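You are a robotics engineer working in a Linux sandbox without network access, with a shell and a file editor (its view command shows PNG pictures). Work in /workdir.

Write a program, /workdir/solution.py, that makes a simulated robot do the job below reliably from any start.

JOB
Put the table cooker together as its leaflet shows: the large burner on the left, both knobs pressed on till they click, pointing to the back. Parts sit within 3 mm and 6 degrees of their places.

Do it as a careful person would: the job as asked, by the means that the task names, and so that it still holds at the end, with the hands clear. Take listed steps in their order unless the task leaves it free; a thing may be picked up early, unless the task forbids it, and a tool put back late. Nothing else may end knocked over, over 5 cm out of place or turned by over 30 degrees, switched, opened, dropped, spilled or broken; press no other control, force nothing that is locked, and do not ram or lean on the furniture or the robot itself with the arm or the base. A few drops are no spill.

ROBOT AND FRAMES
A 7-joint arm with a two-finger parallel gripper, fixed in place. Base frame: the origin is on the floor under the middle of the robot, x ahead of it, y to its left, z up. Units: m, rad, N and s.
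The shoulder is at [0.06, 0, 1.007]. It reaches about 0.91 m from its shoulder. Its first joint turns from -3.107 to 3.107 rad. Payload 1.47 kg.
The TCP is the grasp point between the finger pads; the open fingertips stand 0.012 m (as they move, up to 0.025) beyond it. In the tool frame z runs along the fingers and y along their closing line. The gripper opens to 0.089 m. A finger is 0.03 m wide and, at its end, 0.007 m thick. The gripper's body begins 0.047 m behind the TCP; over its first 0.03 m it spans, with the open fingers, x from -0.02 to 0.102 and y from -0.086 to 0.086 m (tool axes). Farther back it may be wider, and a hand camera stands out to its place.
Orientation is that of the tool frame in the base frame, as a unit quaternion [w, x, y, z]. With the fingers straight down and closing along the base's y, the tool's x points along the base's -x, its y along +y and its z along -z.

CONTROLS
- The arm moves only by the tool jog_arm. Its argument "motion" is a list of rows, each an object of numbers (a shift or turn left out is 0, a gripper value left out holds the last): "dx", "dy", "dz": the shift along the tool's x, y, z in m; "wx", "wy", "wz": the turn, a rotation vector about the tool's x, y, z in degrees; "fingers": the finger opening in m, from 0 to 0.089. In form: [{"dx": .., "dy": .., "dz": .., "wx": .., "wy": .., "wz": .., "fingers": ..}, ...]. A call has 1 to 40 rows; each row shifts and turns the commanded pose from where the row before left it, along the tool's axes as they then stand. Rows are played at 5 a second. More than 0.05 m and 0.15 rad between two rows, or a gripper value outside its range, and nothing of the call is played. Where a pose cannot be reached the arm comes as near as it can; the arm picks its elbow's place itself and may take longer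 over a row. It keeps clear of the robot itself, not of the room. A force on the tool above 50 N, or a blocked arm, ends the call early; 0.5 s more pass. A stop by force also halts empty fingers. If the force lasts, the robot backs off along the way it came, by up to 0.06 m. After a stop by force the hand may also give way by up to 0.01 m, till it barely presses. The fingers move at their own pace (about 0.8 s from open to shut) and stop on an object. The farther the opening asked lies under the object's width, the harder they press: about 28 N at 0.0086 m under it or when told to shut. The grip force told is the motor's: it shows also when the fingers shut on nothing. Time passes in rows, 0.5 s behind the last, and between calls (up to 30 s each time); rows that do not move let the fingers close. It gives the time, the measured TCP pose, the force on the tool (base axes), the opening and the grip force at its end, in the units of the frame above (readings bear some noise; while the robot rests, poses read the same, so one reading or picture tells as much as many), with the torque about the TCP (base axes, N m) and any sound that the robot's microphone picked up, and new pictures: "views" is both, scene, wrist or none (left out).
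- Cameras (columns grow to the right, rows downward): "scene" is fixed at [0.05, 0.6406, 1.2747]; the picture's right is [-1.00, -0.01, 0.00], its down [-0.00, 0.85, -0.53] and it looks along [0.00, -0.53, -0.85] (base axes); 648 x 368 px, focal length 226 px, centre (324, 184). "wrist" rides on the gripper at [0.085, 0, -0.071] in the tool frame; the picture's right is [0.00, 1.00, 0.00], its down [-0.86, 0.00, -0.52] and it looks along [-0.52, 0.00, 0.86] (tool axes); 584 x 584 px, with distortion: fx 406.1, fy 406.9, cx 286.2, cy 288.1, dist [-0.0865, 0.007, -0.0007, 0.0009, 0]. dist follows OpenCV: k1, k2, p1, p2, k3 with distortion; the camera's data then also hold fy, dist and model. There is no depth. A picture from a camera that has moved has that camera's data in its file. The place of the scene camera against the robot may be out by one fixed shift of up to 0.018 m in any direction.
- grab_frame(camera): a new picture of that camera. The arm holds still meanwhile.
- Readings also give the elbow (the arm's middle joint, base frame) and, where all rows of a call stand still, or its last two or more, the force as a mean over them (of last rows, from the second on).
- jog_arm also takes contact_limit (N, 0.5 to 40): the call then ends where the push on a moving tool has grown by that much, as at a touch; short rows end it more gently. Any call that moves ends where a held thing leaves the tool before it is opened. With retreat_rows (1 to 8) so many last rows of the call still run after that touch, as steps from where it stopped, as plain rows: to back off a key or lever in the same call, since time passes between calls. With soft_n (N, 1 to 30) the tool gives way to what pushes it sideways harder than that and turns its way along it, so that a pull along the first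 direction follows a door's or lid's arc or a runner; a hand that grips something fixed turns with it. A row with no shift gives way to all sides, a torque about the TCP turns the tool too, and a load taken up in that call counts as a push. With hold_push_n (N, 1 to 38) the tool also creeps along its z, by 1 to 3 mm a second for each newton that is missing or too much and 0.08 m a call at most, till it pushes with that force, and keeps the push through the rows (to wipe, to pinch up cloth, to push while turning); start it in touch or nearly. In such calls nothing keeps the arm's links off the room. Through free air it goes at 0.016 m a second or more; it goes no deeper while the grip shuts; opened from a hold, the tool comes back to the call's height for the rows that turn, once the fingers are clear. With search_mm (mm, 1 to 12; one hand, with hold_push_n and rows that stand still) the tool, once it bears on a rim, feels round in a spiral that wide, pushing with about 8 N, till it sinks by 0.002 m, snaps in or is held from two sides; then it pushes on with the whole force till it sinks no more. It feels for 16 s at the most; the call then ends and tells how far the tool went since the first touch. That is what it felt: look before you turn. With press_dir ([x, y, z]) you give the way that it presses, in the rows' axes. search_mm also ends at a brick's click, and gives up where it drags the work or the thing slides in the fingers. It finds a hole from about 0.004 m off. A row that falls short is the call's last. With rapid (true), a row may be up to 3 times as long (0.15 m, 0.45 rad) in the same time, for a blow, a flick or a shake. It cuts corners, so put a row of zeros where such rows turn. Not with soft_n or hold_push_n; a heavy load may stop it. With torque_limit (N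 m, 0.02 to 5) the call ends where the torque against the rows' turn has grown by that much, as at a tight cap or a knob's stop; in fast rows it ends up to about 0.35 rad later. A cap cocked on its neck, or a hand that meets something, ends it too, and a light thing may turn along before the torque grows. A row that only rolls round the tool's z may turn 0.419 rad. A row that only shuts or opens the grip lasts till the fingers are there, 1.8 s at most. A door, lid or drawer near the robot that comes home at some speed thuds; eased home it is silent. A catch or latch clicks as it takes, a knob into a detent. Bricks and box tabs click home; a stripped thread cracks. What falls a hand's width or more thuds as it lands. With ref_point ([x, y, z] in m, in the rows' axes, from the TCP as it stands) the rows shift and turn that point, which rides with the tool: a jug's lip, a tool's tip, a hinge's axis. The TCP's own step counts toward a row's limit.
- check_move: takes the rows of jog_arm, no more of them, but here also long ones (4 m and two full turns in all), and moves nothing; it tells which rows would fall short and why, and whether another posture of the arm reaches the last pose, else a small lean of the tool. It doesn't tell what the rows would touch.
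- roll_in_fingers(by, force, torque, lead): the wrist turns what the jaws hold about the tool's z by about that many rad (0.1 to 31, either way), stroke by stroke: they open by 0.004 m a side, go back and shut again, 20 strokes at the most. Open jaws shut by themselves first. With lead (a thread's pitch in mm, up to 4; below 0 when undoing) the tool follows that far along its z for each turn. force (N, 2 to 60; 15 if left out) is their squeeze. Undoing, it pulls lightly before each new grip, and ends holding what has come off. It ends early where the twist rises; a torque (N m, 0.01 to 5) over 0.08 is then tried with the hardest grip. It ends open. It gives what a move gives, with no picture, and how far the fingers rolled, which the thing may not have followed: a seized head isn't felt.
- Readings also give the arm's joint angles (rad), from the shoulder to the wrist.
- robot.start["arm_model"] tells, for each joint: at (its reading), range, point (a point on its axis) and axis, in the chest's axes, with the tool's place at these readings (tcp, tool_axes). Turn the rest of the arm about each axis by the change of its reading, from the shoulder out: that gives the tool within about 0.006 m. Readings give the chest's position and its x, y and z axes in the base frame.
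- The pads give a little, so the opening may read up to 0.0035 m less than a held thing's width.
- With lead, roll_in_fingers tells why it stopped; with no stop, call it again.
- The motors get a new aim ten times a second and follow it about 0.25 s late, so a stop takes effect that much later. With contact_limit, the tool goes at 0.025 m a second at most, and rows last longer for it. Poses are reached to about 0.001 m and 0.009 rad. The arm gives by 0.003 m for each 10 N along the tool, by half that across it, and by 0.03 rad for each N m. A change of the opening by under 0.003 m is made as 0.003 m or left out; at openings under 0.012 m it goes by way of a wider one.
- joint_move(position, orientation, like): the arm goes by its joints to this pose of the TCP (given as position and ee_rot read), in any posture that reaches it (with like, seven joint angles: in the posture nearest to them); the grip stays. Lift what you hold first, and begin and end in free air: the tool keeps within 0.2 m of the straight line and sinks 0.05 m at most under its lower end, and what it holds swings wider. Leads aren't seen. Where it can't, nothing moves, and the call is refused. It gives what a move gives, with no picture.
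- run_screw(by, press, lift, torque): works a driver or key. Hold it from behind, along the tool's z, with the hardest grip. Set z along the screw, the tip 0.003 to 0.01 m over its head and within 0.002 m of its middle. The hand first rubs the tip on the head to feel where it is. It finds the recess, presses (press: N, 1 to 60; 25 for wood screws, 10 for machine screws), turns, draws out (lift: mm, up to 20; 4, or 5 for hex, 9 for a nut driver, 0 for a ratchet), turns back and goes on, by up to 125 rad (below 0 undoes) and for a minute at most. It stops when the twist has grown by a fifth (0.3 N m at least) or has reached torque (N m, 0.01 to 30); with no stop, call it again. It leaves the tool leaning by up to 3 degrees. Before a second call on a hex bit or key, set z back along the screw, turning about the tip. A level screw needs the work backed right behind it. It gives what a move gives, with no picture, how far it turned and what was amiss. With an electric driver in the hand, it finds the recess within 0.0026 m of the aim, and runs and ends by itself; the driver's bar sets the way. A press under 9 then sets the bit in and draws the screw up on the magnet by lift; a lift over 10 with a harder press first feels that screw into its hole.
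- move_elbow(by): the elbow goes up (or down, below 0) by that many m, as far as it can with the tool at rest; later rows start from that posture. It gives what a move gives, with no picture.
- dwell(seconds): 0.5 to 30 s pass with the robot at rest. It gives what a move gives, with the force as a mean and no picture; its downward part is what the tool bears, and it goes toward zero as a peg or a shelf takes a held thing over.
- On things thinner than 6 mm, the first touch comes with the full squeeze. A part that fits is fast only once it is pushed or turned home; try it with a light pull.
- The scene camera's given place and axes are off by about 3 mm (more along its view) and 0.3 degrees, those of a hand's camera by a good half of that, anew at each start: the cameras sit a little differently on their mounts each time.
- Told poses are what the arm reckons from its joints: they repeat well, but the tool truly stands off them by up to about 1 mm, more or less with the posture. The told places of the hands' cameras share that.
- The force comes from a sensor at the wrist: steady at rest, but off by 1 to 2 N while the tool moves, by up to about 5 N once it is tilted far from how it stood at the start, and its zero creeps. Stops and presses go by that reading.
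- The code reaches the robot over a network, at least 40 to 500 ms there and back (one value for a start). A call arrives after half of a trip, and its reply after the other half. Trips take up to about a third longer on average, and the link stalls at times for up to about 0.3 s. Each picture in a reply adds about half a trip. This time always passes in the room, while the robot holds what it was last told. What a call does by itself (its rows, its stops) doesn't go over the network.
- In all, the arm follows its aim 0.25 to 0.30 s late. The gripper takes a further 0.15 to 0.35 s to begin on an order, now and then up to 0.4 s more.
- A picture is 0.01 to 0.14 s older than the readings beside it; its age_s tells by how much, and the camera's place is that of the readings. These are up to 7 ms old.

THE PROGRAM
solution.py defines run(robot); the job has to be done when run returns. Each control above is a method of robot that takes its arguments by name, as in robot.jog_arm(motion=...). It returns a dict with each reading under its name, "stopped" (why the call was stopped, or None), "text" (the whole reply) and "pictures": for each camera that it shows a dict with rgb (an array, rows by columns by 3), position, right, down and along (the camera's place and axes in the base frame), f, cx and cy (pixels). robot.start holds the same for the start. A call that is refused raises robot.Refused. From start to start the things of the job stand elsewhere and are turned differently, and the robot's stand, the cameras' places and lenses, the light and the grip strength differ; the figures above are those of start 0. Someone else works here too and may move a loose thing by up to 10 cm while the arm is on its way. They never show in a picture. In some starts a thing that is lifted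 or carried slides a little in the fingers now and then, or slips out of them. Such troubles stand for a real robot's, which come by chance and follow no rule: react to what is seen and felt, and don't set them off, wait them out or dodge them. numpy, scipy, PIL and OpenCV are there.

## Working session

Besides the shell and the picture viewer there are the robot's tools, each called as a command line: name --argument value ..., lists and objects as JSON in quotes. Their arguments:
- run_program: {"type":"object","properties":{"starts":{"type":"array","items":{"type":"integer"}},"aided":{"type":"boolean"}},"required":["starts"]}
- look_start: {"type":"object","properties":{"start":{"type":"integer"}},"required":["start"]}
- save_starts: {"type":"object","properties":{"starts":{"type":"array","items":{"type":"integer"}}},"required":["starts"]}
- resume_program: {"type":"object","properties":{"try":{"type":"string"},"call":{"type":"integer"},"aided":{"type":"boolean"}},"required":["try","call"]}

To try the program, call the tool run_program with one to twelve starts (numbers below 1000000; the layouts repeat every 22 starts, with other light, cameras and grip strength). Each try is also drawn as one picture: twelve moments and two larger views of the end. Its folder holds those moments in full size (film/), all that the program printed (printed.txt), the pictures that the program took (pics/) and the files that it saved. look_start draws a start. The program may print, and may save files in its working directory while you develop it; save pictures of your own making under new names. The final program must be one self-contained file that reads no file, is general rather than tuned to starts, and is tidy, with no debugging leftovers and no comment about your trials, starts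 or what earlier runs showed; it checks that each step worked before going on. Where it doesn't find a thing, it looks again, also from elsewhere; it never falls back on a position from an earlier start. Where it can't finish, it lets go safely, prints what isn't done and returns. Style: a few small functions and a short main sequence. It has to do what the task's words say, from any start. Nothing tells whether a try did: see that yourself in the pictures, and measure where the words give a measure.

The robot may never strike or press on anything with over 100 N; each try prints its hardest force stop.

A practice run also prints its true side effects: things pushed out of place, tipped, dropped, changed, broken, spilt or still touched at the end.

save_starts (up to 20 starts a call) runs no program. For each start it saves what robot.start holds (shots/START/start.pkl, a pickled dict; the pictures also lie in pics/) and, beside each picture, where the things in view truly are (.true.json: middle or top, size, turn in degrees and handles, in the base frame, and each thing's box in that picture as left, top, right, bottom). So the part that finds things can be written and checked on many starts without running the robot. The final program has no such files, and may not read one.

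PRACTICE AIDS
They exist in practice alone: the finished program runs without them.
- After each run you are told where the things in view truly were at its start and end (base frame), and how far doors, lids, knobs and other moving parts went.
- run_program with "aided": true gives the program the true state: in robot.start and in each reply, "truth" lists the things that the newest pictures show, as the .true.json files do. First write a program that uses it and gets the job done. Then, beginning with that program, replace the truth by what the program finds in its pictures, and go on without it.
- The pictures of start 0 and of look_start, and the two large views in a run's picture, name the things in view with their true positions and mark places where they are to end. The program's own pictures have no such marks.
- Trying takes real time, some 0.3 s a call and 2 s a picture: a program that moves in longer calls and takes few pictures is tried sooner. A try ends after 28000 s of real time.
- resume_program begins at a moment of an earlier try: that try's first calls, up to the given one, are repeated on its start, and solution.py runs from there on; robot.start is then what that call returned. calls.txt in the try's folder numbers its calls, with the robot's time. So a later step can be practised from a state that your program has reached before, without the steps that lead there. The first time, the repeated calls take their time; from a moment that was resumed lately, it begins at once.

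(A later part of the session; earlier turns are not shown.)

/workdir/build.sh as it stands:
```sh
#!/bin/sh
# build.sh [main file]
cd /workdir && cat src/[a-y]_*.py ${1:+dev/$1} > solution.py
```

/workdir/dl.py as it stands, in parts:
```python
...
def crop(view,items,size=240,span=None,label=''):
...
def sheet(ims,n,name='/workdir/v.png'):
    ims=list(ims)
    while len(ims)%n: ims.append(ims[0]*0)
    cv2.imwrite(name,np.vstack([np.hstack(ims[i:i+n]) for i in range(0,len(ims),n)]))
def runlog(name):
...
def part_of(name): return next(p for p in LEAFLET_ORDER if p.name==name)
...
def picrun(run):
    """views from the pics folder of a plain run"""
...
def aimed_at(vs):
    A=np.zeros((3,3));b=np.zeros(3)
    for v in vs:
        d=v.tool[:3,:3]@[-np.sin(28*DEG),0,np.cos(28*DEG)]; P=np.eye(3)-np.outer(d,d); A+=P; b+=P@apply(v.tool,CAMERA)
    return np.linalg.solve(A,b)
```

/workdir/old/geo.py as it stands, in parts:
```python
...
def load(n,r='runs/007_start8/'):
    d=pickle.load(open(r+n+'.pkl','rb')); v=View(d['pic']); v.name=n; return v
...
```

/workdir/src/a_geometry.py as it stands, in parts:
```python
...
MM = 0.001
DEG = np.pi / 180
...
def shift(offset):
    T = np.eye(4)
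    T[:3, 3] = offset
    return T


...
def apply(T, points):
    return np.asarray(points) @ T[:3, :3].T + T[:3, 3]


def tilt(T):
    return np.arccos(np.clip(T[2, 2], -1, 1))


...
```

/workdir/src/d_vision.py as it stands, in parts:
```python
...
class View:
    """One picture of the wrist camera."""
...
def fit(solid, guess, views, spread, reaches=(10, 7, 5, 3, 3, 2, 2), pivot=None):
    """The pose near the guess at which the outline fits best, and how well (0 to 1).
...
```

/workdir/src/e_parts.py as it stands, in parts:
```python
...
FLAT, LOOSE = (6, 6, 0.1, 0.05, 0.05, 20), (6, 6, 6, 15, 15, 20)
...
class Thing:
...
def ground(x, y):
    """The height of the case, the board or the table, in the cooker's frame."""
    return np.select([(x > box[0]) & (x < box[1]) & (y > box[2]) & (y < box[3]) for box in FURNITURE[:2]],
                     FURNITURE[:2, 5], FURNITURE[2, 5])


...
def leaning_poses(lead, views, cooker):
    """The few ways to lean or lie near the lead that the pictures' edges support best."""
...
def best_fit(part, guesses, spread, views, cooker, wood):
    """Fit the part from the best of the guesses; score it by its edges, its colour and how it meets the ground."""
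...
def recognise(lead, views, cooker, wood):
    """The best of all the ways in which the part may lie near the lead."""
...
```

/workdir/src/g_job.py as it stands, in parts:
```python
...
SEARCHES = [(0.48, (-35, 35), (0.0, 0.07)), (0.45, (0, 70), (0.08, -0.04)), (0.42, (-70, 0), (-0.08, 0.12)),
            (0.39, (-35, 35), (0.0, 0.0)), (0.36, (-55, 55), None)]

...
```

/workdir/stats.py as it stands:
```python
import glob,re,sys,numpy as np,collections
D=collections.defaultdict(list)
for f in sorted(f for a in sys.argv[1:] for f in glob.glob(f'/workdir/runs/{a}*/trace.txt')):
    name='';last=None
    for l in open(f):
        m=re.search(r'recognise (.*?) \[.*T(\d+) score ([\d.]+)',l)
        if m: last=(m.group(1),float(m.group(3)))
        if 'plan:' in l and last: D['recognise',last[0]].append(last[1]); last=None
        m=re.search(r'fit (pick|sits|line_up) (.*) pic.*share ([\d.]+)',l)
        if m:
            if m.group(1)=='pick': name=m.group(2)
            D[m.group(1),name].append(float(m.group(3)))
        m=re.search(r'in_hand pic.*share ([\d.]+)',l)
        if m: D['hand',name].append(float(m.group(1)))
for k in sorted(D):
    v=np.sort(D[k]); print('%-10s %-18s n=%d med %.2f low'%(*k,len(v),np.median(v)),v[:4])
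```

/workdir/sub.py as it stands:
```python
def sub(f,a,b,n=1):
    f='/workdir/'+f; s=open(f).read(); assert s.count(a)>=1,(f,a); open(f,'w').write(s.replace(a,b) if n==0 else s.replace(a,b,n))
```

```bash
cd /workdir && python - <<'E'
from sub import sub
sub('src/g_job.py','(0.39, (-35, 35), (0.0, 0.0)), (0.36, (-55, 55), None)]','(0.39, (-55, 55), None)]')
E
./build.sh giveup.py
```

```text
(no output)
```

run_program --starts '[266,274,275,276,272,284]' --aided true

```text
start 266: the program crashed; ended at 870 s after 408 calls; force stops 0; side effects: ts knob0 is still touched; picture: runs/017_start266/film.png
truly, at the start (base frame, m): drip dish middle [0.178, 0.694, 0.758], turned 33.0 degrees; large burner base middle [0.281, 0.557, 0.773], turned 7.0 degrees; large flame ring middle [0.582, 0.139, 0.757], turned -161.0 degrees; large burner cap middle [0.515, 0.193, 0.758], turned -146.0 degrees; pan support middle [0.39, 0.723, 0.781], turned -40.0 degrees; knob bezel middle [0.365, 0.41, 0.756], turned -49.0 degrees; drip dish middle [0.751, 0.014, 0.757], turned 36.0 degrees; small burner base middle [0.845, 0.026, 0.76], turned 13.0 degrees; small flame ring middle [0.197, 0.519, 0.752], turned 64.0 degrees; small burner cap middle [0.337, 0.485, 0.758], turned 50.0 degrees; pan support middle [0.818, 0.274, 0.775], turned 132.0 degrees; knob bezel middle [0.486, 0.269, 0.756], turned -49.0 degrees; gas knob middle [0.357, 0.33, 0.759], turned -157.0 degrees; gas knob middle [0.446, 0.315, 0.765], turned -14.0 degrees
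truly, at the end (base frame, m): drip dish middle [0.513, 0.541, 0.824], turned 3.0 degrees; large burner base middle [0.512, 0.541, 0.84], turned 0.0 degrees; large flame ring middle [0.512, 0.541, 0.849], turned -126.0 degrees; large burner cap middle [0.512, 0.541, 0.86], turned -112.0 degrees; pan support middle [0.512, 0.541, 0.847], turned -50.0 degrees; knob bezel middle [0.475, 0.433, 0.822], turned -62.0 degrees; drip dish middle [0.638, 0.394, 0.824], turned 51.0 degrees; small burner base middle [0.639, 0.394, 0.84], turned -37.0 degrees; small flame ring middle [0.639, 0.395, 0.849], turned 41.0 degrees; small burner cap middle [0.639, 0.395, 0.86], turned 35.0 degrees; pan support middle [0.639, 0.395, 0.847], turned 131.0 degrees; knob bezel middle [0.526, 0.373, 0.822], turned -11.0 degrees; gas knob middle [0.526, 0.373, 0.841], turned -49.0 degrees; gas knob middle [0.474, 0.433, 0.839], turned -50.0 degrees; table cooker body middle [0.566, 0.46, 0.793], turned -49.0 degrees; cooker parts board middle [0.521, 0.421, 0.746], turned -49.0 degrees
Stopped because of a test. Not fitted: gas knob.
END seated 13 fails pick drags 0 searches 0
Traceback (most recent call last):
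  File "solution.py", line 1301, in run
    try: _run(robot)
         ~~~~^^^^^^^
  File "solution.py", line 1213, in run
    job.stand_clear()
    ~~~~~~~~~~~~~~~^^
  File "solution.py", line 1198, in stand_clear
    arm.approach(arm.pose, Z, (-200,))
    ~~~~~~~~~~~~^^^^^^^^^^^^^^^^^^^^^^
  File "solution.py", line 1233, in g
    after(r, *a, **k); return r
    ~~~~~^^^^^^^^^^^^
  File "solution.py", line 1281, in <lambda>
    wrap(Arm, 'approach', lambda r, arm, goal, *a: P('   approach#%d' % STATE['calls'], STATE['stack'][-1], 'miss', ((arm.pose[:3, 3] - goal[:3, 3]) / MM).round(1), six(inv(goal) @ arm.pose)[3:], 'stopped' if arm.reading['stopped'] else ''))
                                                                                        ~~~~~~~~~~~~~~^^^^
IndexError: list index out of range

start 274: the program ran to its end; ended at 725 s after 373 calls; force stops 0; side effects: none; picture: runs/017_start274/film.png
truly, at the start (base frame, m): drip dish middle [0.175, 0.694, 0.757], turned 27.0 degrees; large burner base middle [0.331, 0.573, 0.773], turned -49.0 degrees; large flame ring middle [0.593, 0.092, 0.757], turned 4.0 degrees; large burner cap middle [0.575, 0.201, 0.758], turned 101.0 degrees; pan support middle [0.369, 0.786, 0.775], turned 161.0 degrees; knob bezel middle [0.385, 0.391, 0.756], turned -49.0 degrees; drip dish middle [0.738, -0.025, 0.758], turned -142.0 degrees; small burner base middle [0.7, 0.165, 0.773], turned 171.0 degrees; small flame ring middle [0.282, 0.523, 0.757], turned -115.0 degrees; small burner cap middle [0.334, 0.449, 0.758], turned -49.0 degrees; pan support middle [0.858, 0.237, 0.781], turned 17.0 degrees; knob bezel middle [0.508, 0.252, 0.756], turned -49.0 degrees; gas knob middle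 [0.425, 0.345, 0.765], turned -84.0 degrees; gas knob middle [0.467, 0.297, 0.765], turned -14.0 degrees; cooker parts board middle [0.54, 0.404, 0.746], turned -49.0 degrees; table cooker body middle [0.585, 0.444, 0.793], turned -49.0 degrees
truly, at the end (base frame, m): drip dish middle [0.53, 0.526, 0.824], turned 12.0 degrees; large burner base middle [0.53, 0.524, 0.84], turned -73.0 degrees; large flame ring middle [0.53, 0.524, 0.849], turned 30.0 degrees; large burner cap middle [0.529, 0.525, 0.86], turned 115.0 degrees; pan support middle [0.53, 0.525, 0.847], turned -139.0 degrees; knob bezel middle [0.494, 0.416, 0.822], turned -76.0 degrees; drip dish middle [0.659, 0.379, 0.824], turned -126.0 degrees; small burner base middle [0.658, 0.379, 0.84], turned -177.0 degrees; small flame ring middle [0.658, 0.38, 0.849], turned -90.0 degrees; small burner cap middle [0.658, 0.379, 0.86], turned -86.0 degrees; pan support middle [0.659, 0.38, 0.847], turned 41.0 degrees; knob bezel middle [0.547, 0.356, 0.822], turned -18.0 degrees; gas knob middle [0.493, 0.416, 0.839], turned -48.0 degrees; gas knob middle [0.546, 0.356, 0.839], turned -49.0 degrees; table cooker body middle [0.586, 0.444, 0.793], turned -49.0 degrees; cooker parts board middle [0.54, 0.404, 0.746], turned -49.0 degrees
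END seated 14 fails pick drags 0 searches 1

start 275: the program ran to its end; ended at 1023 s after 481 calls; force stops 0; side effects: none; picture: runs/017_start275/film.png
truly, at the start (base frame, m): drip dish middle [0.233, 0.536, 0.758], turned -162.0 degrees; large burner base middle [0.343, 0.478, 0.773], turned -125.0 degrees; large flame ring middle [0.585, -0.022, 0.757], turned 53.0 degrees; large burner cap middle [0.555, 0.06, 0.758], turned -159.0 degrees; pan support middle [0.357, 0.677, 0.775], turned 115.0 degrees; knob bezel middle [0.345, 0.262, 0.752], turned 134.0 degrees; drip dish middle [0.693, -0.148, 0.758], turned -8.0 degrees; small burner base middle [0.852, -0.116, 0.76], turned 108.0 degrees; small flame ring middle [0.292, 0.407, 0.757], turned -52.0 degrees; small burner cap middle [0.31, 0.342, 0.758], turned -120.0 degrees; pan support middle [0.806, 0.054, 0.781], turned -139.0 degrees; knob bezel middle [0.518, 0.13, 0.756], turned -52.0 degrees; gas knob middle [0.397, 0.192, 0.759], turned 137.0 degrees; gas knob middle [0.48, 0.178, 0.765], turned -17.0 degrees
truly, at the end (base frame, m): drip dish middle [0.555, 0.402, 0.824], turned -163.0 degrees; large burner base middle [0.554, 0.402, 0.84], turned -141.0 degrees; large flame ring middle [0.555, 0.402, 0.849], turned 104.0 degrees; large burner cap middle [0.554, 0.401, 0.86], turned -108.0 degrees; pan support middle [0.555, 0.402, 0.847], turned 128.0 degrees; knob bezel middle [0.562, 0.232, 0.822], turned 140.0 degrees; drip dish middle [0.675, 0.25, 0.824], turned 37.0 degrees; small burner base middle [0.675, 0.249, 0.84], turned 103.0 degrees; small flame ring middle [0.676, 0.248, 0.849], turned -83.0 degrees; small burner cap middle [0.675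, 0.25, 0.86], turned -155.0 degrees; pan support middle [0.676, 0.249, 0.847], turned -142.0 degrees; knob bezel middle [0.512, 0.295, 0.822], turned -20.0 degrees; gas knob middle [0.562, 0.233, 0.839], turned -51.0 degrees; gas knob middle [0.512, 0.295, 0.839], turned -52.0 degrees; table cooker body middle [0.606, 0.318, 0.793], turned -52.0 degrees; cooker parts board middle [0.558, 0.281, 0.746], turned -52.0 degrees
END seated 14 fails pick examine examine examine examine examine examine examine drags 0 searches 0

start 276: the program ran to its end; ended at 777 s after 407 calls; force stops 0; side effects: none; picture: runs/017_start276/film.png
truly, at the start (base frame, m): drip dish middle [0.087, 0.684, 0.758], turned 78.0 degrees; large burner base middle [0.232, 0.589, 0.773], turned -46.0 degrees; large flame ring middle [0.584, 0.199, 0.757], turned -137.0 degrees; large burner cap middle [0.465, 0.207, 0.758], turned 127.0 degrees; pan support middle [0.252, 0.748, 0.781], turned 49.0 degrees; knob bezel middle [0.295, 0.41, 0.756], turned -46.0 degrees; drip dish middle [0.711, 0.023, 0.754], turned -95.0 degrees; small burner base middle [0.628, 0.134, 0.773], turned 145.0 degrees; small flame ring middle [0.166, 0.551, 0.757], turned -75.0 degrees; small burner cap middle [0.187, 0.442, 0.753], turned -20.0 degrees; pan support middle [0.751, 0.281, 0.781], turned -19.0 degrees; knob bezel middle [0.425, 0.277, 0.756], turned -46.0 degrees; gas knob middle [0.338, 0.367, 0.765], turned -81.0 degrees; gas knob middle [0.382, 0.321, 0.765], turned -11.0 degrees
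truly, at the end (base frame, m): drip dish middle [0.434, 0.551, 0.824], turned 51.0 degrees; large burner base middle [0.433, 0.551, 0.84], turned -60.0 degrees; large flame ring middle [0.433, 0.551, 0.849], turned -94.0 degrees; large burner cap middle [0.434, 0.551, 0.86], turned 158.0 degrees; pan support middle [0.434, 0.551, 0.847], turned 44.0 degrees; knob bezel middle [0.402, 0.441, 0.822], turned -69.0 degrees; drip dish middle [0.57, 0.412, 0.824], turned -66.0 degrees; small burner base middle [0.569, 0.412, 0.84], turned -170.0 degrees; small flame ring middle [0.568, 0.412, 0.849], turned -92.0 degrees; small burner cap middle [0.569, 0.412, 0.86], turned -27.0 degrees; pan support middle [0.569, 0.412, 0.847], turned -46.0 degrees; knob bezel middle [0.458, 0.383, 0.822], turned -19.0 degrees; gas knob middle [0.402, 0.441, 0.839], turned -46.0 degrees; gas knob middle [0.458, 0.383, 0.839], turned -45.0 degrees; table cooker body middle [0.493, 0.473, 0.793], turned -46.0 degrees; cooker parts board middle [0.449, 0.431, 0.746], turned -46.0 degrees
The pan support slipped out of the fingers; looking for it.
END seated 14 fails pick carry drags 0 searches 1

start 272: the program ran to its end; ended at 667 s after 353 calls; force stops 0; side effects: none; picture: runs/017_start272/film.png
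truly, at the start (base frame, m): drip dish middle [0.421, 0.464, 0.758], turned -174.0 degrees; large burner base middle [0.528, 0.344, 0.773], turned -87.0 degrees; large flame ring middle [0.516, -0.286, 0.757], turned -33.0 degrees; large burner cap middle [0.43, -0.164, 0.756], turned 33.0 degrees; pan support middle [0.699, 0.482, 0.775], turned 145.0 degrees; knob bezel middle [0.458, 0.168, 0.756], turned -87.0 degrees; drip dish middle [0.524, -0.411, 0.753], turned -88.0 degrees; small burner base middle [0.612, -0.194, 0.773], turned -96.0 degrees; small flame ring middle [0.521, 0.414, 0.757], turned 26.0 degrees; small burner cap middle [0.397, 0.266, 0.753], turned 129.0 degrees; pan support middle [0.703, -0.327, 0.781], turned -10.0 degrees; knob bezel middle [0.469, -0.018, 0.756], turned -87.0 degrees; gas knob middle [0.462, 0.107, 0.765], turned -122.0 degrees; gas knob middle [0.466, 0.043, 0.765], turned -52.0 degrees; table cooker body middle [0.649, 0.086, 0.793], turned -87.0 degrees; cooker parts board middle [0.589, 0.082, 0.746], turned -87.0 degrees
truly, at the end (base frame, m): drip dish middle [0.655, 0.183, 0.824], turned 141.0 degrees; large burner base middle [0.655, 0.183, 0.84], turned -108.0 degrees; large flame ring middle [0.655, 0.183, 0.849], turned 23.0 degrees; large burner cap middle [0.655, 0.183, 0.86], turned 62.0 degrees; pan support middle [0.655, 0.183, 0.847], turned -176.0 degrees; knob bezel middle [0.56, 0.121, 0.822], turned -107.0 degrees; drip dish middle [0.666, -0.009, 0.824], turned -59.0 degrees; small burner base middle [0.667, -0.01, 0.84], turned -77.0 degrees; small flame ring middle [0.667, -0.011, 0.849], turned -15.0 degrees; small burner cap middle [0.666, -0.01, 0.86], turned 114.0 degrees; pan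 support middle [0.666, -0.01, 0.847], turned 4.0 degrees; knob bezel middle [0.564, 0.041, 0.822], turned -36.0 degrees; gas knob middle [0.559, 0.121, 0.839], turned -87.0 degrees; gas knob middle [0.564, 0.041, 0.839], turned -87.0 degrees; table cooker body middle [0.649, 0.086, 0.793], turned -87.0 degrees; cooker parts board middle [0.589, 0.083, 0.746], turned -87.0 degrees
END seated 14 fails  drags 0 searches 0

start 284: the program crashed; ended at 713 s after 341 calls; force stops 0; side effects: ts knob1 is still touched; picture: runs/017_start284/film.png
truly, at the start (base frame, m): drip dish middle [0.213, 0.554, 0.758], turned 3.0 degrees; large burner base middle [0.392, 0.488, 0.773], turned -51.0 degrees; large flame ring middle [0.668, 0.003, 0.757], turned -42.0 degrees; large burner cap middle [0.623, 0.085, 0.758], turned 127.0 degrees; pan support middle [0.333, 0.668, 0.775], turned -51.0 degrees; knob bezel middle [0.438, 0.304, 0.756], turned -51.0 degrees; drip dish middle [0.766, -0.151, 0.755], turned -70.0 degrees; small burner base middle [0.726, 0.076, 0.773], turned -51.0 degrees; small flame ring middle [0.3, 0.391, 0.753], turned 108.0 degrees; small burner cap middle [0.506, 0.535, 0.758], turned 115.0 degrees; pan support middle [0.891, 0.177, 0.775], turned 136.0 degrees; knob bezel middle [0.555, 0.159, 0.756], turned -51.0 degrees; gas knob middle [0.477, 0.256, 0.765], turned -86.0 degrees; gas knob middle [0.517, 0.207, 0.765], turned -16.0 degrees
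truly, at the end (base frame, m): drip dish middle [0.59, 0.431, 0.824], turned -42.0 degrees; large burner base middle [0.588, 0.431, 0.84], turned -64.0 degrees; large flame ring middle [0.588, 0.43, 0.849], turned 10.0 degrees; large burner cap middle [0.588, 0.431, 0.86], turned 162.0 degrees; pan support middle [0.589, 0.43, 0.847], turned -141.0 degrees; knob bezel middle [0.548, 0.325, 0.822], turned -83.0 degrees; drip dish middle [0.711, 0.281, 0.824], turned -56.0 degrees; small burner base middle [0.711, 0.28, 0.84], turned -26.0 degrees; small flame ring middle [0.711, 0.28, 0.849], turned 61.0 degrees; small burner cap middle [0.711, 0.28, 0.86], turned 29.0 degrees; pan support middle [0.711, 0.281, 0.847], turned 129.0 degrees; knob bezel middle [0.599, 0.262, 0.822], turned -34.0 degrees; gas knob middle [0.548, 0.324, 0.839], turned -51.0 degrees; gas knob middle [0.599, 0.262, 0.845], turned -51.0 degrees; table cooker body middle [0.641, 0.348, 0.793], turned -51.0 degrees; cooker parts board middle [0.594, 0.31, 0.746], turned -51.0 degrees
Stopped because of a test. Not fitted: gas knob.
END seated 13 fails  drags 0 searches 0
Traceback (most recent call last):
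  File "solution.py", line 1301, in run
    try: _run(robot)
         ~~~~^^^^^^^
  File "solution.py", line 1213, in run
    job.stand_clear()
    ~~~~~~~~~~~~~~~^^
  File "solution.py", line 1198, in stand_clear
    arm.approach(arm.pose, Z, (-200,))
    ~~~~~~~~~~~~^^^^^^^^^^^^^^^^^^^^^^
  File "solution.py", line 1233, in g
    after(r, *a, **k); return r
    ~~~~~^^^^^^^^^^^^
  File "solution.py", line 1281, in <lambda>
    wrap(Arm, 'approach', lambda r, arm, goal, *a: P('   approach#%d' % STATE['calls'], STATE['stack'][-1], 'miss', ((arm.pose[:3, 3] - goal[:3, 3]) / MM).round(1), six(inv(goal) @ arm.pose)[3:], 'stopped' if arm.reading['stopped'] else ''))
                                                                                        ~~~~~~~~~~~~~~^^^^
IndexError: list index out of range
```

```bash
cd /workdir && ./build.sh && grep -v -E "in_hand|approach|grip#|line_up" runs/017_start275/trace.txt | sed -n '1,110p' | cut -c1-170
```

```text
   26 calibrate [0.6146, 0.3257, 0.8195] [-1.  -0.6  0.6 -0.   0.   0.1] 0.91
   32 calibrate [0.6147, 0.3258, 0.8187] [-1.  -1.   1.3 -0.   0.   0.1] 0.91
   50 survey 42 leads #23
   50 rolls (0, 70)
   63   recognise drip dish [-402.2 -167.8  -66.1] T0 score 0.80 pics [25, 27] | err [0.  0.1 1.2] tilt 0/0
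   63   plan: pitch 18 w 6 | pick lean 18 roll -6 spare 171 crowd 0.0 | put [-97.   0.  -0.] T0 lean 18 roll 5 spare 67
   71    fit pick drip dish pic 29 d [-0.3 -0.4  0.  -0.   0.   0. ] share 0.08 | err [-14.6  26.8   1.2] tilt 0/0
   71   FAIL pick -> False #29
   71 rolls (-70, 0)
   85   recognise drip dish [-372.1 -172.6  -65.9] T0 score 0.76 pics [32, 36] | err [-0.   0.5  1.4] tilt 0/0
   94   recognise drip dish [-372.3 -172.7  -65.9] T0 score 0.76 pics [38, 40] | err [-0.3  0.5  1.4] tilt 0/0
   94   plan: pitch 18 w 6 | pick lean 18 roll 36 spare 103 crowd 0.0 | put [-97.   0.  -0.] T0 lean 18 roll 5 spare 67
  101    fit pick drip dish pic 42 d [-0.  -0.3 -0.  -0.  -0.   0. ] share 0.62 | err [-0.1  0.3  1.4] tilt 0/0
  124    fit sits drip dish pic 57 d [ 0.2 -0.1  0.2 -0.  -0.2 -0. ] share 0.61 | err [ 0.5 -0.2  1.4] tilt 0/0
  124 DONE drip dish #57 q3 -0.15
  124 rolls (-55, 55)
  137   recognise drip dish [ 420.3 -232.9  -66.1] T0 score 0.83 pics [60, 62] | err [ 1.  -0.2  1.2] tilt 0/0
  137   plan: pitch 18 w 6 | pick lean 18 roll -2 spare 75 crowd 0.0 | put [97.  0.  0.] T0 lean 18 roll -12 spare 79
  144    fit pick drip dish pic 64 d [-0.4  0.   0.   0.  -0.  -0. ] share 0.63 | err [ 0.6 -0.1  1.2] tilt 0/0
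  167    fit sits drip dish pic 79 d [ 0.7  0.3  0.1  0.  -0.1  0. ] share 0.64 | err [0.4 0.5 1.3] tilt 0/0
  167 DONE drip dish #79 q3 -0.24
  167 rolls (0, 70)
  177   recognise large burner base [-288.3 -117.8  -66.4] T0 score 0.72 pics [82, 84] | err [-0.   0.1 -0.2] tilt 0/0
  177   plan: pitch 0 w 22 | pick lean 0 roll 6 spare 166 crowd 0.0 | put [-97.    0.    1.7] T0 lean 0 roll 1 spare 76
  184    fit pick large burner base pic 86 d [-0.5 -0.   0.  -0.   0.   0.1] share 0.55 | err [-0.3 -0.3 -0.2] tilt 0/0
  206    fit sits large burner base pic 101 d [0.9 0.4 0.6 0.2 0.4 2. ] share 0.61 | err [-0.1  0.7  1.5] tilt 0/0
  206 DONE large burner base #101 q3 -0.04
  206 rolls (-70, 0)
  218   recognise small burner base [476.8 -88.9 -45.7] T126 score 0.73 pics [104, 106] | err [0.7 0.6 1.1] tilt 126/125
  218   plan: none
  223   plan: pitch 150 w 43 | pick lean 26 roll 53 spare 22 crowd 0.0 | put [ 380.6 -190.7  -34.3] T124 lean 26 roll -91 spare 65
  228    fit pick small burner base pic 110 d [-0.  -0.7  0.1 -0.  -0.   0.1] share 0.53 | err [0.2 0.2 0.9] tilt 126/125
  254 rolls (-55, 55)
  266   recognise small burner base [ 371.8 -176.3  -66.4] T0 score 0.37 pics [130, 132] | err [ 0.1 -0.9  0.8] tilt 0/124
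  266   recognise small burner base [ 371.7 -176.3  -66.4] T0 score 0.38 pics [130, 132] | err [ 0.1 -0.9  0.8] tilt 0/124
  266   recognise small burner base [333.5 -97.6 -66.4] T0 score 0.07 pics [130, 132] | err [38.  78.   0.8] tilt 0/124
  266   recognise small burner base [ 371.9 -176.3  -66.4] T0 score 0.39 pics [130, 132] | err [ 0.2 -1.   0.8] tilt 0/124
  266   FAIL examine -> None #132
  282   recognise small burner base [-118.3 -247.9  -75.1] T0 score 0.23 pics [134, 136] | err [-361.   338.    -7.9] tilt 0/124
  282   recognise small burner base [-124.  -252.7  -75.5] T15 score 0.35 pics [134, 136] | err [-366.1  334.8   -8.8] tilt 15/124
  282   recognise small burner base [-202.  -228.8  -66.4] T0 score 0.23 pics [134, 136] | err [-398.1  415.5    0.8] tilt 0/124
  282   recognise small burner base [  15.8 -211.1  -37. ] T113 score 0.33 pics [134, 136] | err [-230.   258.5    1.7] tilt 113/124
  282   recognise small burner base [-119.4 -254.3  -78.4] T0 score 0.28 pics [134, 136] | err [-366.7  334.9  -11.2] tilt 0/124
  282   FAIL examine -> None #136
  298   recognise small burner base [ 156.6 -208.2  -66.4] T0 score 0.09 pics [138, 140] | err [-158.8  147.6    0.8] tilt 0/124
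  298   recognise small burner base [  93.9 -196.4  -66.4] T0 score 0.20 pics [138, 140] | err [-188.6  204.1    0.8] tilt 0/124
  298   recognise small burner base [ 160.3 -212.8  -66.4] T0 score 0.11 pics [138, 140] | err [-160.   141.8    0.8] tilt 0/124
  298   recognise small burner base [ 377.5 -177.   -66.4] T0 score 0.11 pics [138, 140] | err [ 3.1 -5.9  0.8] tilt 0/124
  298   recognise small burner base [  93.9 -194.6  -66.4] T0 score 0.21 pics [138, 140] | err [-187.2  205.2    0.8] tilt 0/124
  298   FAIL examine -> None #140
  315   recognise small burner base [-526.3 -133.4  -78.4] T0 score 0.01 pics [142, 144] | err [-525.4  728.6  -11.2] tilt 0/124
  315   recognise small burner base [-395.5 -193.3  -66.4] T0 score 0.04 pics [142, 144] | err [-490.8  588.9    0.8] tilt 0/124
  315   recognise small burner base [-361.5 -197.9  -39.2] T61 score 0.23 pics [142, 144] | err [-489.1  551.1   17.6] tilt 61/124
  315   recognise small burner base [-285.8 -183.9  -66.4] T0 score 0.04 pics [142, 144] | err [-415.2  509.     0.8] tilt 0/124
  315   recognise small burner base [-488.1  -43.9  -56.2] T91 score 0.22 pics [142, 144] | err [-411.   754.6   -9.8] tilt 91/124
  315   FAIL examine -> None #144
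  338 survey 33 leads #152
  350   recognise small burner base [-114.7 -250.8  -40.4] T164 score 0.40 pics [154, 156] | err [-366.7  334.7  -13.3] tilt 164/124
  350   recognise small burner base [-197.9 -228.1  -66.4] T0 score 0.25 pics [154, 156] | err [-395.   412.7    0.8] tilt 0/124
  350   recognise small burner base [-116.6 -248.1  -75.4] T0 score 0.25 pics [154, 156] | err [-360.1  336.6   -8.1] tilt 0/124
  350   recognise small burner base [  26.3 -202.7  -66.4] T0 score 0.15 pics [154, 156] | err [-235.6  253.     0.8] tilt 0/124
  350   recognise small burner base [-118.7 -253.9  -78.4] T0 score 0.28 pics [154, 156] | err [-365.9  334.7  -11.2] tilt 0/124
  350   FAIL examine -> None #156
  364   recognise small burner base [ 155.  -200.   -66.4] T0 score 0.07 pics [158, 160] | err [-153.3  154.     0.8] tilt 0/124
  364   recognise small burner base [  97.9 -197.6  -66.4] T0 score 0.22 pics [158, 160] | err [-187.   200.2    0.8] tilt 0/124
  364   recognise small burner base [ 165.4 -210.9  -66.4] T0 score 0.12 pics [158, 160] | err [-155.4  139.1    0.8] tilt 0/124
  364   recognise small burner base [ -21.7 -188.4  -66.4] T0 score 0.07 pics [158, 160] | err [-254.3  299.5    0.8] tilt 0/124
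  364   recognise small burner base [ 103.9 -200.9  -66.4] T0 score 0.20 pics [158, 160] | err [-185.9  193.4    0.8] tilt 0/124
  364   FAIL examine -> None #160
  377   recognise small burner base [173.5 -98.7  -0.4] T0 score 0.06 pics [162, 164] | err [-62.5 202.6  66.8] tilt 0/124
  377   recognise small burner base [  97.8 -193.3  -66.4] T0 score 0.24 pics [162, 164] | err [-183.7  202.8    0.8] tilt 0/124
  377   recognise small burner base [ 60.9 -77.7  -0.4] T0 score 0.12 pics [162, 164] | err [-116.1  303.8   66.8] tilt 0/124
  377   recognise small burner base [ 165.8 -205.3  -66.4] T0 score 0.13 pics [162, 164] | err [-150.8  142.2    0.8] tilt 0/124
  377   recognise small burner base [114.7  -5.2  21.3] T89 score 0.37 pics [162, 164] | err [-32.8 326.2  68.2] tilt 89/124
  377   FAIL examine -> None #164
  392   recognise small burner base [-474.4 -119.5  -39.4] T89 score 0.17 pics [166, 168] | err [-469.5  680.6    7.6] tilt 89/124
  392   recognise small burner base [-213.7 -221.1  -66.4] T0 score 0.18 pics [166, 168] | err [-399.4  429.4    0.8] tilt 0/124
  392   recognise small burner base [-203.2 -146.9  -66.4] T0 score 0.11 pics [166, 168] | err [-334.8  467.3    0.8] tilt 0/124
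  392   recognise small burner base [-206.1 -122.2    0. ] T0 score 0.00 pics [166, 168] | err [-317.3  485.1   67.2] tilt 0/124
  392   recognise small burner base [-438.   -67.   -66.4] T0 score 0.07 pics [166, 168] | err [-418.4  700.9    0.8] tilt 0/124
  392   FAIL examine -> None #168
  415 survey 36 leads #176
  428   recognise small burner base [-130.2 -243.7  -42.3] T132 score 0.36 pics [178, 180] | err [-366.1  334.8   -9.3] tilt 132/124
  428   recognise small burner base [  71.  -200.4  -66.4] T0 score 0.23 pics [178, 180] | err [-206.   219.5    0.8] tilt 0/124
  428   recognise small burner base [-118.6 -253.4  -78.4] T0 score 0.27 pics [178, 180] | err [-365.5  334.8  -11.2] tilt 0/124
  428   recognise small burner base [ 144.4 -215.2  -66.4] T0 score 0.10 pics [178, 180] | err [-171.8  152.8    0.8] tilt 0/124
  428   recognise small burner base [-118.  -253.6  -78.4] T0 score 0.31 pics [178, 180] | err [-365.3  334.3  -11.2] tilt 0/124
  428   FAIL examine -> None #180
  442   recognise small burner base [ 371.8 -176.4  -66.4] T0 score 0.36 pics [182, 184] | err [ 0.  -1.   0.8] tilt 0/124
  442   recognise small burner base [ 384.  -185.9  -34.7] T124 score 0.71 pics [182, 184] | err [-0.   0.6  0.7] tilt 124/124
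  442   plan: none
  448   plan: pitch 100 w 43 | pick lean 24 roll -99 spare 98 crowd 0.0 | put [ 381.2 -191.3  -56.1] T55 lean 45 roll -91 spare 47
  455    fit pick small burner base pic 188 d [ 1.5  0.3  0.  -0.  -0.  -0. ] share 0.62 | err [-0.2 -0.2 -0.5] tilt 124/124
  477 rolls (0, 70)
  489   recognise small burner base [ 381.8 -191.1  -56.5] T54 score 0.63 pics [206, 208] | err [0.2 0.6 1.3] tilt 54/53
  489   plan: pitch 14 w 22 | pick lean 51 roll -26 spare 103 crowd 0.1 | put [97.   0.   1.7] T0 lean 14 roll -1 spare 113
  498    fit pick small burner base pic 210 d [ 0.3  0.9  0.   0.1  0.  -0.1] share 0.76 | err [0.3 1.2 0.5] tilt 54/53
  522    fit sits small burner base pic 225 d [-0.4  1.3  0.3  0.6  0.5  1.4] share 0.68 | err [0.4 0.8 1.2] tilt 1/0
  522 DONE small burner base #225 q3 0.28
  522 rolls (-70, 0)
  532   recognise large flame ring [ 253.9 -238.9  -66.1] T0 score 0.76 pics [228, 230] | err [0.8 0.4 0.7] tilt 0/0
  532   plan: pitch 0 w 57 | pick lean 0 roll 9 spare 198 crowd 0.0 | put [-97.   0.  26.] T0 lean 0 roll 1 spare 77
  537    fit pick large flame ring pic 232 d [ 0.5 -0.6 -0.   0.  -0.1 -0.1] share 0.68 | err [ 1.1 -0.3  0.7] tilt 0/0
  562    fit sits large flame ring pic 247 d [ 0.9  0.4  0.5 -0.1  0.8 -0.2] share 0.57 | err [-0.2  0.6  1.2] tilt 1/0
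  562 DONE large flame ring #247 q3 0.53
  562 rolls (-55, 55)
  573   recognise small flame ring [-265.4 -202.   -66.1] T0 score 0.68 pics [250, 252] | err [-0.6  0.7  0.7] tilt 0/0
  573   plan: pitch 0 w 44 | pick lean 0 roll 7 spare 255 crowd 0.0 | put [97.  0. 26.] T0 lean 0 roll -1 spare 50
  579    fit pick small flame ring pic 254 d [ 0.6 -0.3 -0.  -0.  -0.2  0.1] share 0.64 | err [-0.1  0.9  0.6] tilt 0/0
  604    fit sits small flame ring pic 269 d [ 0.2 -1.5 -0.2  0.   0.9 -3.7] share 0.57 | err [-0.   0.7  0.5] tilt 1/0
```

```bash
cd /workdir && grep -h -E "SWEEP|JOG" runs/017_*/trace.txt | grep -v -E "snap|click" | cut -c1-260 | head -20; python stats.py 017 | grep recognise; grep -B3 -A3 "FAIL pick" runs/017_start{266,274,276}/trace.txt | cut -c1-190
```

```text
  489    JOG#248 ['carry', 'sweep'] stopped: stopped in row 5: the held thing left the tool; the commanded pose is now the measured one F [ 0.2 -0.1  0.1] gap 0.0 []
recognise  drip dish          n=13 med 0.82 low [0.75 0.76 0.76 0.8 ]
recognise  gas knob           n=13 med 0.78 low [0.71 0.74 0.76 0.77]
recognise  knob bezel         n=12 med 0.77 low [0.69 0.72 0.73 0.74]
recognise  large burner base  n=6 med 0.73 low [0.71 0.72 0.73 0.73]
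recognise  large burner cap   n=6 med 0.91 low [0.89 0.9  0.9  0.91]
recognise  large flame ring   n=6 med 0.73 low [0.68 0.71 0.73 0.74]
recognise  pan support        n=13 med 0.82 low [0.78 0.78 0.79 0.81]
recognise  small burner base  n=11 med 0.73 low [0.63 0.66 0.68 0.71]
recognise  small burner cap   n=7 med 0.91 low [0.78 0.89 0.9  0.91]
recognise  small flame ring   n=7 med 0.68 low [0.66 0.67 0.67 0.68]
runs/017_start266/trace.txt-  502   recognise small burner cap [-167.5 -168.9  -66.2] T0 score 0.92 pics [239, 243] | err [ 0.9 -1.  -0.7] tilt 0/0
runs/017_start266/trace.txt-  502   plan: pitch 7 w 44 | pick lean 7 roll 4 spare 190 crowd 0.0 | put [97. -0. 36.] T0 lean 7 roll -6 spare 39
runs/017_start266/trace.txt-  508    fit pick small burner cap pic 245 d [-0.1 -0.1  0.   0.   0.   0. ] share 0.03 | err [ 46.  -45.2  -0.7] tilt 0/0
runs/017_start266/trace.txt:  508   FAIL pick -> False #245
runs/017_start266/trace.txt-  508 rolls (-70, 0)
runs/017_start266/trace.txt-  525   recognise small burner cap [-166.1 -168.7  -66.2] T0 score 0.01 pics [250, 252] | err [ 47.  -46.   -0.7] tilt 0/0
runs/017_start266/trace.txt-  525   recognise small burner cap [-230.8 -174.7  -66.2] T0 score 0.89 pics [250, 252] | err [ 0.4 -0.8 -0.7] tilt 0/0
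--
runs/017_start274/trace.txt-  284   recognise small flame ring [-260.4 -187.   -66.1] T0 score 0.66 pics [139, 143] | err [-0.5  0.1  0.5] tilt 0/0
runs/017_start274/trace.txt-  284   plan: pitch 14 w 44 | pick lean 14 roll -2 spare 212 crowd 0.0 | put [97.  0. 26.] T0 lean 14 roll 6 spare 65
runs/017_start274/trace.txt-  290    fit pick small flame ring pic 145 d [ 0.2 -0.1 -0.  -0.  -0.  -0. ] share 0.02 | err [-75.3 -34.7   0.5] tilt 0/0
runs/017_start274/trace.txt:  290   FAIL pick -> False #145
runs/017_start274/trace.txt-  290 rolls (-70, 0)
runs/017_start274/trace.txt-  304   recognise small flame ring [-261.  -187.2  -66.1] T0 score 0.01 pics [148, 152] | err [-76.  -34.5   0.5] tilt 0/0
runs/017_start274/trace.txt-  304   recognise small flame ring [-237.5 -107.4  -66.1] T0 score 0.70 pics [148, 152] | err [-0.7  0.7  0.4] tilt 0/0
--
runs/017_start276/trace.txt-  202   recognise small burner base [ 337.1 -151.1  -66.4] T0 score 0.73 pics [97, 101] | err [0.3 1.4 0.2] tilt 0/0
runs/017_start276/trace.txt-  202   plan: pitch 0 w 22 | pick lean 0 roll -0 spare 138 crowd 0.0 | put [97.   0.   1.7] T0 lean 0 roll -5 spare 58
runs/017_start276/trace.txt-  209    fit pick small burner base pic 103 d [-0.  -0.4  0.   0.   0.   0. ] share 0.01 | err [-45.6  50.9   0.2] tilt 0/0
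runs/017_start276/trace.txt:  209   FAIL pick -> False #103
runs/017_start276/trace.txt-  209 rolls (-70, 0)
runs/017_start276/trace.txt-  220   recognise small burner base [ 342.1 -152.1  -66.4] T0 score 0.02 pics [106, 108] | err [-42.9  47.    0.2] tilt 0/0
runs/017_start276/trace.txt-  220   recognise small burner base [ 405.5 -152.6  -66.4] T0 score 0.75 pics [106, 108] | err [1.  1.4 0.2] tilt 0/0
```

```bash
cd /workdir && export OMP_NUM_THREADS=1 OPENBLAS_NUM_THREADS=1 && cat > t30.py <<'E'
from dl import *
L=runlog('017_start275'); C=L['cooker']; part=part_of('small burner base'); ims=[]
for f in L['fits']:
    if f['stack']==['recognise'] and f['n'][0] in (130,182):
        vs=[L['views'][n] for n in f['n']]; lead=Thing(part,f['guess'])
        tr=np.array([t for t in vs[1].truth if t['name']==part.name][0]['centre'])
        print(f['n'],'lead off',((lead.centre-tr)/MM).round())
        if norm(lead.centre-tr)>.04: continue
        for g in leaning_poses(lead,vs,C):
            p,s=fit(part.solid,g,vs,LOOSE,(12,8,4)); t=best_fit(part,[p],LOOSE,vs,C,L['wood'])
            print('   T%.0f'%(tilt(g)/DEG),g[:2,2].round(2),((apply(g,part.solid.centre)-tr)/MM).round(),'-> T%.0f %.2f -> %.2f'%(tilt(p)/DEG,s,t.score))
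        t=recognise(lead,vs,C,L['wood']); ims+=[crop(v,[(part.solid,t.pose)],300,label=f'{t.score:.2f} T{tilt(t.pose)/DEG:.0f}') for v in vs]
sheet(ims,6)
E
python t30.py
```

```text
[130, 132] lead off [-4. -1.  1.]
   T124 [0.17 0.81] [ 2. -1.  1.] -> T125 0.46 -> 0.28
   T7 [ 0.   -0.12] [-1. -1.  2.] -> T5 0.35 -> 0.38
   T124 [-0.17  0.81] [-1. -1. -3.] -> T125 0.43 -> 0.18
   T55 [ 0.   -0.82] [-1. -4. -2.] -> T56 0.25 -> 0.27
   T7 [ 0.09 -0.09] [-1. -1.  2.] -> T6 0.34 -> 0.36
   T7 [-0.09 -0.09] [-1. -1.  2.] -> T3 0.29 -> 0.37
   T0 [0. 0.] [-1. -1.  1.] -> T2 0.34 -> 0.38
   T7 [0.12 0.  ] [-1. -1.  2.] -> T6 0.34 -> 0.35
[130, 132] lead off [-3.  1.  1.]
   T55 [ 0.   -0.82] [ 0. -2.  2.] -> T57 0.39 -> 0.49
   T7 [ 0.   -0.12] [ 0. -2.  2.] -> T5 0.33 -> 0.37
   T0 [0. 0.] [ 0. -2.  1.] -> T4 0.33 -> 0.38
   T7 [0.12 0.  ] [ 0. -2.  2.] -> T8 0.31 -> 0.34
   T124 [0.17 0.81] [ 1. -2. -3.] -> T125 0.44 -> 0.18
   T7 [-0.09 -0.09] [ 0. -2.  2.] -> T4 0.34 -> 0.37
   T124 [-0.17  0.81] [-2.  1. -3.] -> T124 0.40 -> 0.17
   T7 [-0.12  0.  ] [ 0. -2.  2.] -> T1 0.27 -> 0.39
[130, 132] lead off [38. 77.  1.]
[130, 132] lead off [ 0. -3.  1.]
   T55 [ 0.   -0.82] [ 1. -3. -2.] -> T57 0.26 -> 0.49
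   T124 [0.17 0.81] [0. 0. 1.] -> T125 0.48 -> 0.26
   T7 [ 0.   -0.12] [0. 0. 2.] -> T5 0.35 -> 0.38
   T0 [0. 0.] [ 0. -3.  1.] -> T4 0.27 -> 0.38
   T124 [-0.17  0.81] [-2.  0. -3.] -> T125 0.40 -> 0.18
   T7 [ 0.09 -0.09] [0. 0. 2.] -> T7 0.33 -> 0.35
   T7 [-0.09 -0.09] [0. 0. 2.] -> T4 0.34 -> 0.39
   T7 [0.12 0.  ] [0. 0. 2.] -> T9 0.32 -> 0.35
[182, 184] lead off [-0.  2.  1.]
   T55 [ 0.   -0.82] [-0.  0.  6.] -> T57 0.29 -> 0.34
   T7 [-0.12  0.  ] [-0. -1.  2.] -> T5 0.31 -> 0.36
   T7 [-0.09 -0.09] [-0. -1.  2.] -> T5 0.31 -> 0.37
   T7 [ 0.   -0.12] [-0. -1.  2.] -> T4 0.32 -> 0.37
   T0 [0. 0.] [-0.  0.  5.] -> T3 0.32 -> 0.35
   T7 [ 0.09 -0.09] [-0. -1.  2.] -> T4 0.30 -> 0.36
   T15 [-0.18 -0.18] [-0. -1.  3.] -> T13 0.28 -> 0.32
   T15 [-0.26  0.  ] [-0. -1.  3.] -> T17 0.29 -> 0.32
[182, 184] lead off [-2.  1.  1.]
   T55 [ 0.   -0.82] [ 1. -2.  2.] -> T59 0.27 -> 0.40
   T7 [-0.09 -0.09] [1. 1. 2.] -> T4 0.31 -> 0.36
   T7 [-0.12  0.  ] [ 0. -3. -2.] -> T4 0.32 -> 0.36
   T7 [ 0.   -0.12] [1. 1. 2.] -> T4 0.30 -> 0.35
   T15 [ 0.   -0.26] [ 0. -0. -1.] -> T5 0.32 -> 0.37
   T15 [ 0.18 -0.18] [ 0. -0. -1.] -> T12 0.27 -> 0.32
   T124 [-0.17  0.81] [1. 1. 1.] -> T123 0.58 -> 0.71
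   T15 [-0.18 -0.18] [1. 1. 3.] -> T8 0.26 -> 0.36
```

View /workdir/v.png

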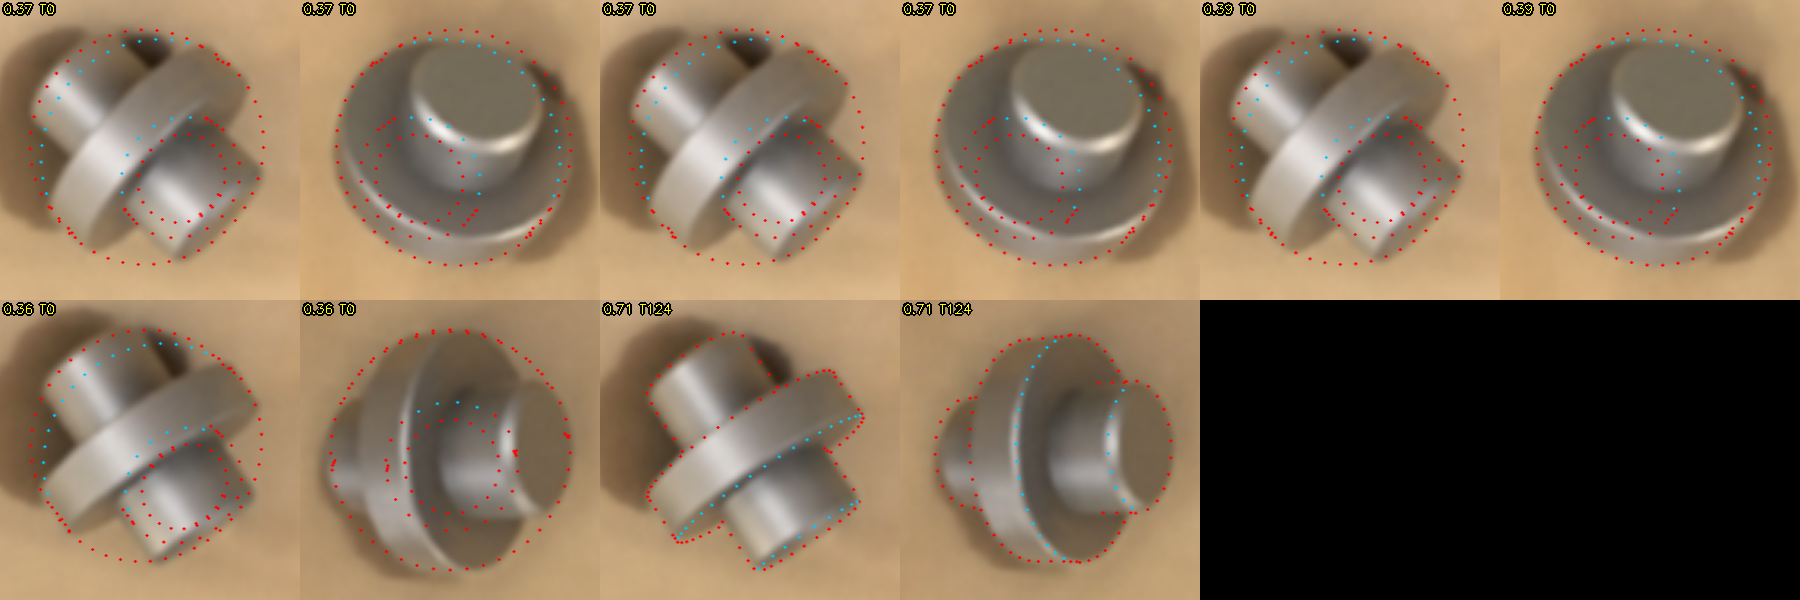

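```bash
cd /workdir && export OMP_NUM_THREADS=1 OPENBLAS_NUM_THREADS=1 && cat > t31a.py <<'E'
# collect tipped cases (and some flat ones) into cases.pkl
from dl import *
TOP={'cap': 11.5, 'ish': 13, 'ort': 58, 'zel': 8, 'nob': 26.4, 'ase': 41, 'ing': 10}
out=[]
def pack(v):
    v.rgb=v.rgb.astype(np.float16); d=dict(v.__dict__); v.rgb=v.rgb.astype(np.float32); d.pop('edge_maps',None); return d
for run in sorted(f.split('/')[-2] for f in glob.glob('/workdir/runs/01[1-7]*/log.pkl')):
    L=runlog(run); seen={}
    pics=[l for l in L['log'] if l['kind']=='pic' and 'examine' in l['stack']]
    for a,b in zip(pics[::2],pics[1::2]):
        vs=[L['views'][a['n']],L['views'][b['n']]]
        for t in b['truth'] or []:
            if t['name'][-3:] not in TOP: continue
            c=np.array(t['centre'])
            if c[2]>.81 or c[2]<.7 or norm(aimed_at(vs)-c)>.05 or not t['tilt']: continue
            if t['tilt']>36 and t['name'][-3:] not in ('ase','nob'): continue
            key=(t['name'],tuple(np.round(c,2))); seen[key]=seen.get(key,0)+1
            if seen[key]>(2 if t['tilt']>36 else 1): continue
            out.append(dict(run=run,n=a['n'],views=[pack(v) for v in vs],C=L['cooker'],wood=L['wood'],name=t['name'],centre=c,tilt=t['tilt']))
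part=part_of('small burner base')
for run,pairs in [('016_start309',[(163,165),(204,206),(245,247),(269,271)]),('016_start319',[(116,118),(143,145),(166,169)])]:
    V,C,wood=picrun(run)
    for a,b in pairs:
        vs=[V[a],V[b]]; x,y,_=apply(inv(C),aimed_at(vs)); t=recognise(Thing(part,C@shift([x,y,ground(x,y)])),vs,C,wood)
        out.append(dict(run=run,n=a,views=[pack(v) for v in vs],C=C,wood=wood,name=part.name,centre=apply(t.pose,[0,0,.0205]),tilt=round(tilt(t.pose)/DEG)))
pickle.dump(out,open('/tmp/cases.pkl','wb'))
import collections; print(collections.Counter((c['name'],c['tilt']>36) for c in out))
E
python t31a.py
cat > t31.py <<'E'
# t31.py variant filter : recognise benchmark
import dl,sys,multiprocessing as mp
from dl import *
TOP={'cap': 11.5, 'ish': 13, 'ort': 58, 'zel': 8, 'nob': 26.4, 'ase': 41, 'ing': 10}
if sys.argv[1]!='-': exec(open(sys.argv[1]).read(),dl.__dict__)
cases=[c for c in pickle.load(open('/tmp/cases.pkl','rb')) if eval(sys.argv[2])]
def work(c):
    vs=[]
    for d in c['views']:
        v=View.__new__(View); v.__dict__.update(d); v.rgb=v.rgb.astype(np.float32); vs.append(v)
    rng=np.random.default_rng(c['n']); part=part_of(c['name']); C=c['C']; r=[]
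    for k in range(int(sys.argv[3])):
        x,y,_=apply(inv(C),c['centre'])+rng.uniform(-.01,.01,3); t0=time.process_time()
        th=dl.recognise(Thing(part,C@shift([x,y,ground(x,y)])),vs,C,c['wood'])
        err=norm(apply(th.pose,[0,0,TOP[c['name'][-3:]]/2*MM])-c['centre'])/MM
        r.append((err<3 and abs(tilt(th.pose)/DEG-c['tilt'])<6,th.score,tilt(th.pose)/DEG,err,time.process_time()-t0))
    return r
R=mp.Pool(2).map(work,cases,1)
for c,r in zip(cases,R):
    if not all(x[0] and x[1]>.48 for x in r): print(c['run'],c['n'],c['name'],c['tilt'],' '.join('%s%.2f/T%.0f/e%.0f'%('' if x[0] else '!',*x[1:4]) for x in r))
A=np.array([x for r in R for x in r]); print(sys.argv[1],'n',len(A),'right %.3f'%A[:,0].mean(),'right&>.48 %.3f'%(A[:,0]*(A[:,1]>.48)).mean(),'wrong&>.48 %.3f'%((1-A[:,0])*(A[:,1]>.48)).mean(),'mean score %.3f'%A[:,1].mean(),'time %.2f'%A[:,4].mean())
E
time python t31.py - "c['tilt']>36 and 'base' in c['name']" 4
```

```text
Counter({('small burner base', True): 38, ('pan support', False): 24, ('drip dish', False): 21, ('large burner base', True): 14, ('small flame ring', False): 8, ('small burner cap', False): 8, ('large burner cap', False): 3, ('knob bezel', False): 2, ('gas knob', True): 1})
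017_start275 130 small burner base 124 !0.50/T57/e4 !0.49/T57/e4 !0.50/T57/e4 !0.50/T57/e4
016_start319 166 small burner base 55 0.44/T54/e0 0.45/T54/e0 0.44/T54/e0 0.44/T54/e0
- n 208 right 0.981 right&>.48 0.962 wrong&>.48 0.019 mean score 0.618 time 1.00
real	1m46.669s
user	3m28.205s
sys	0m0.764s
```

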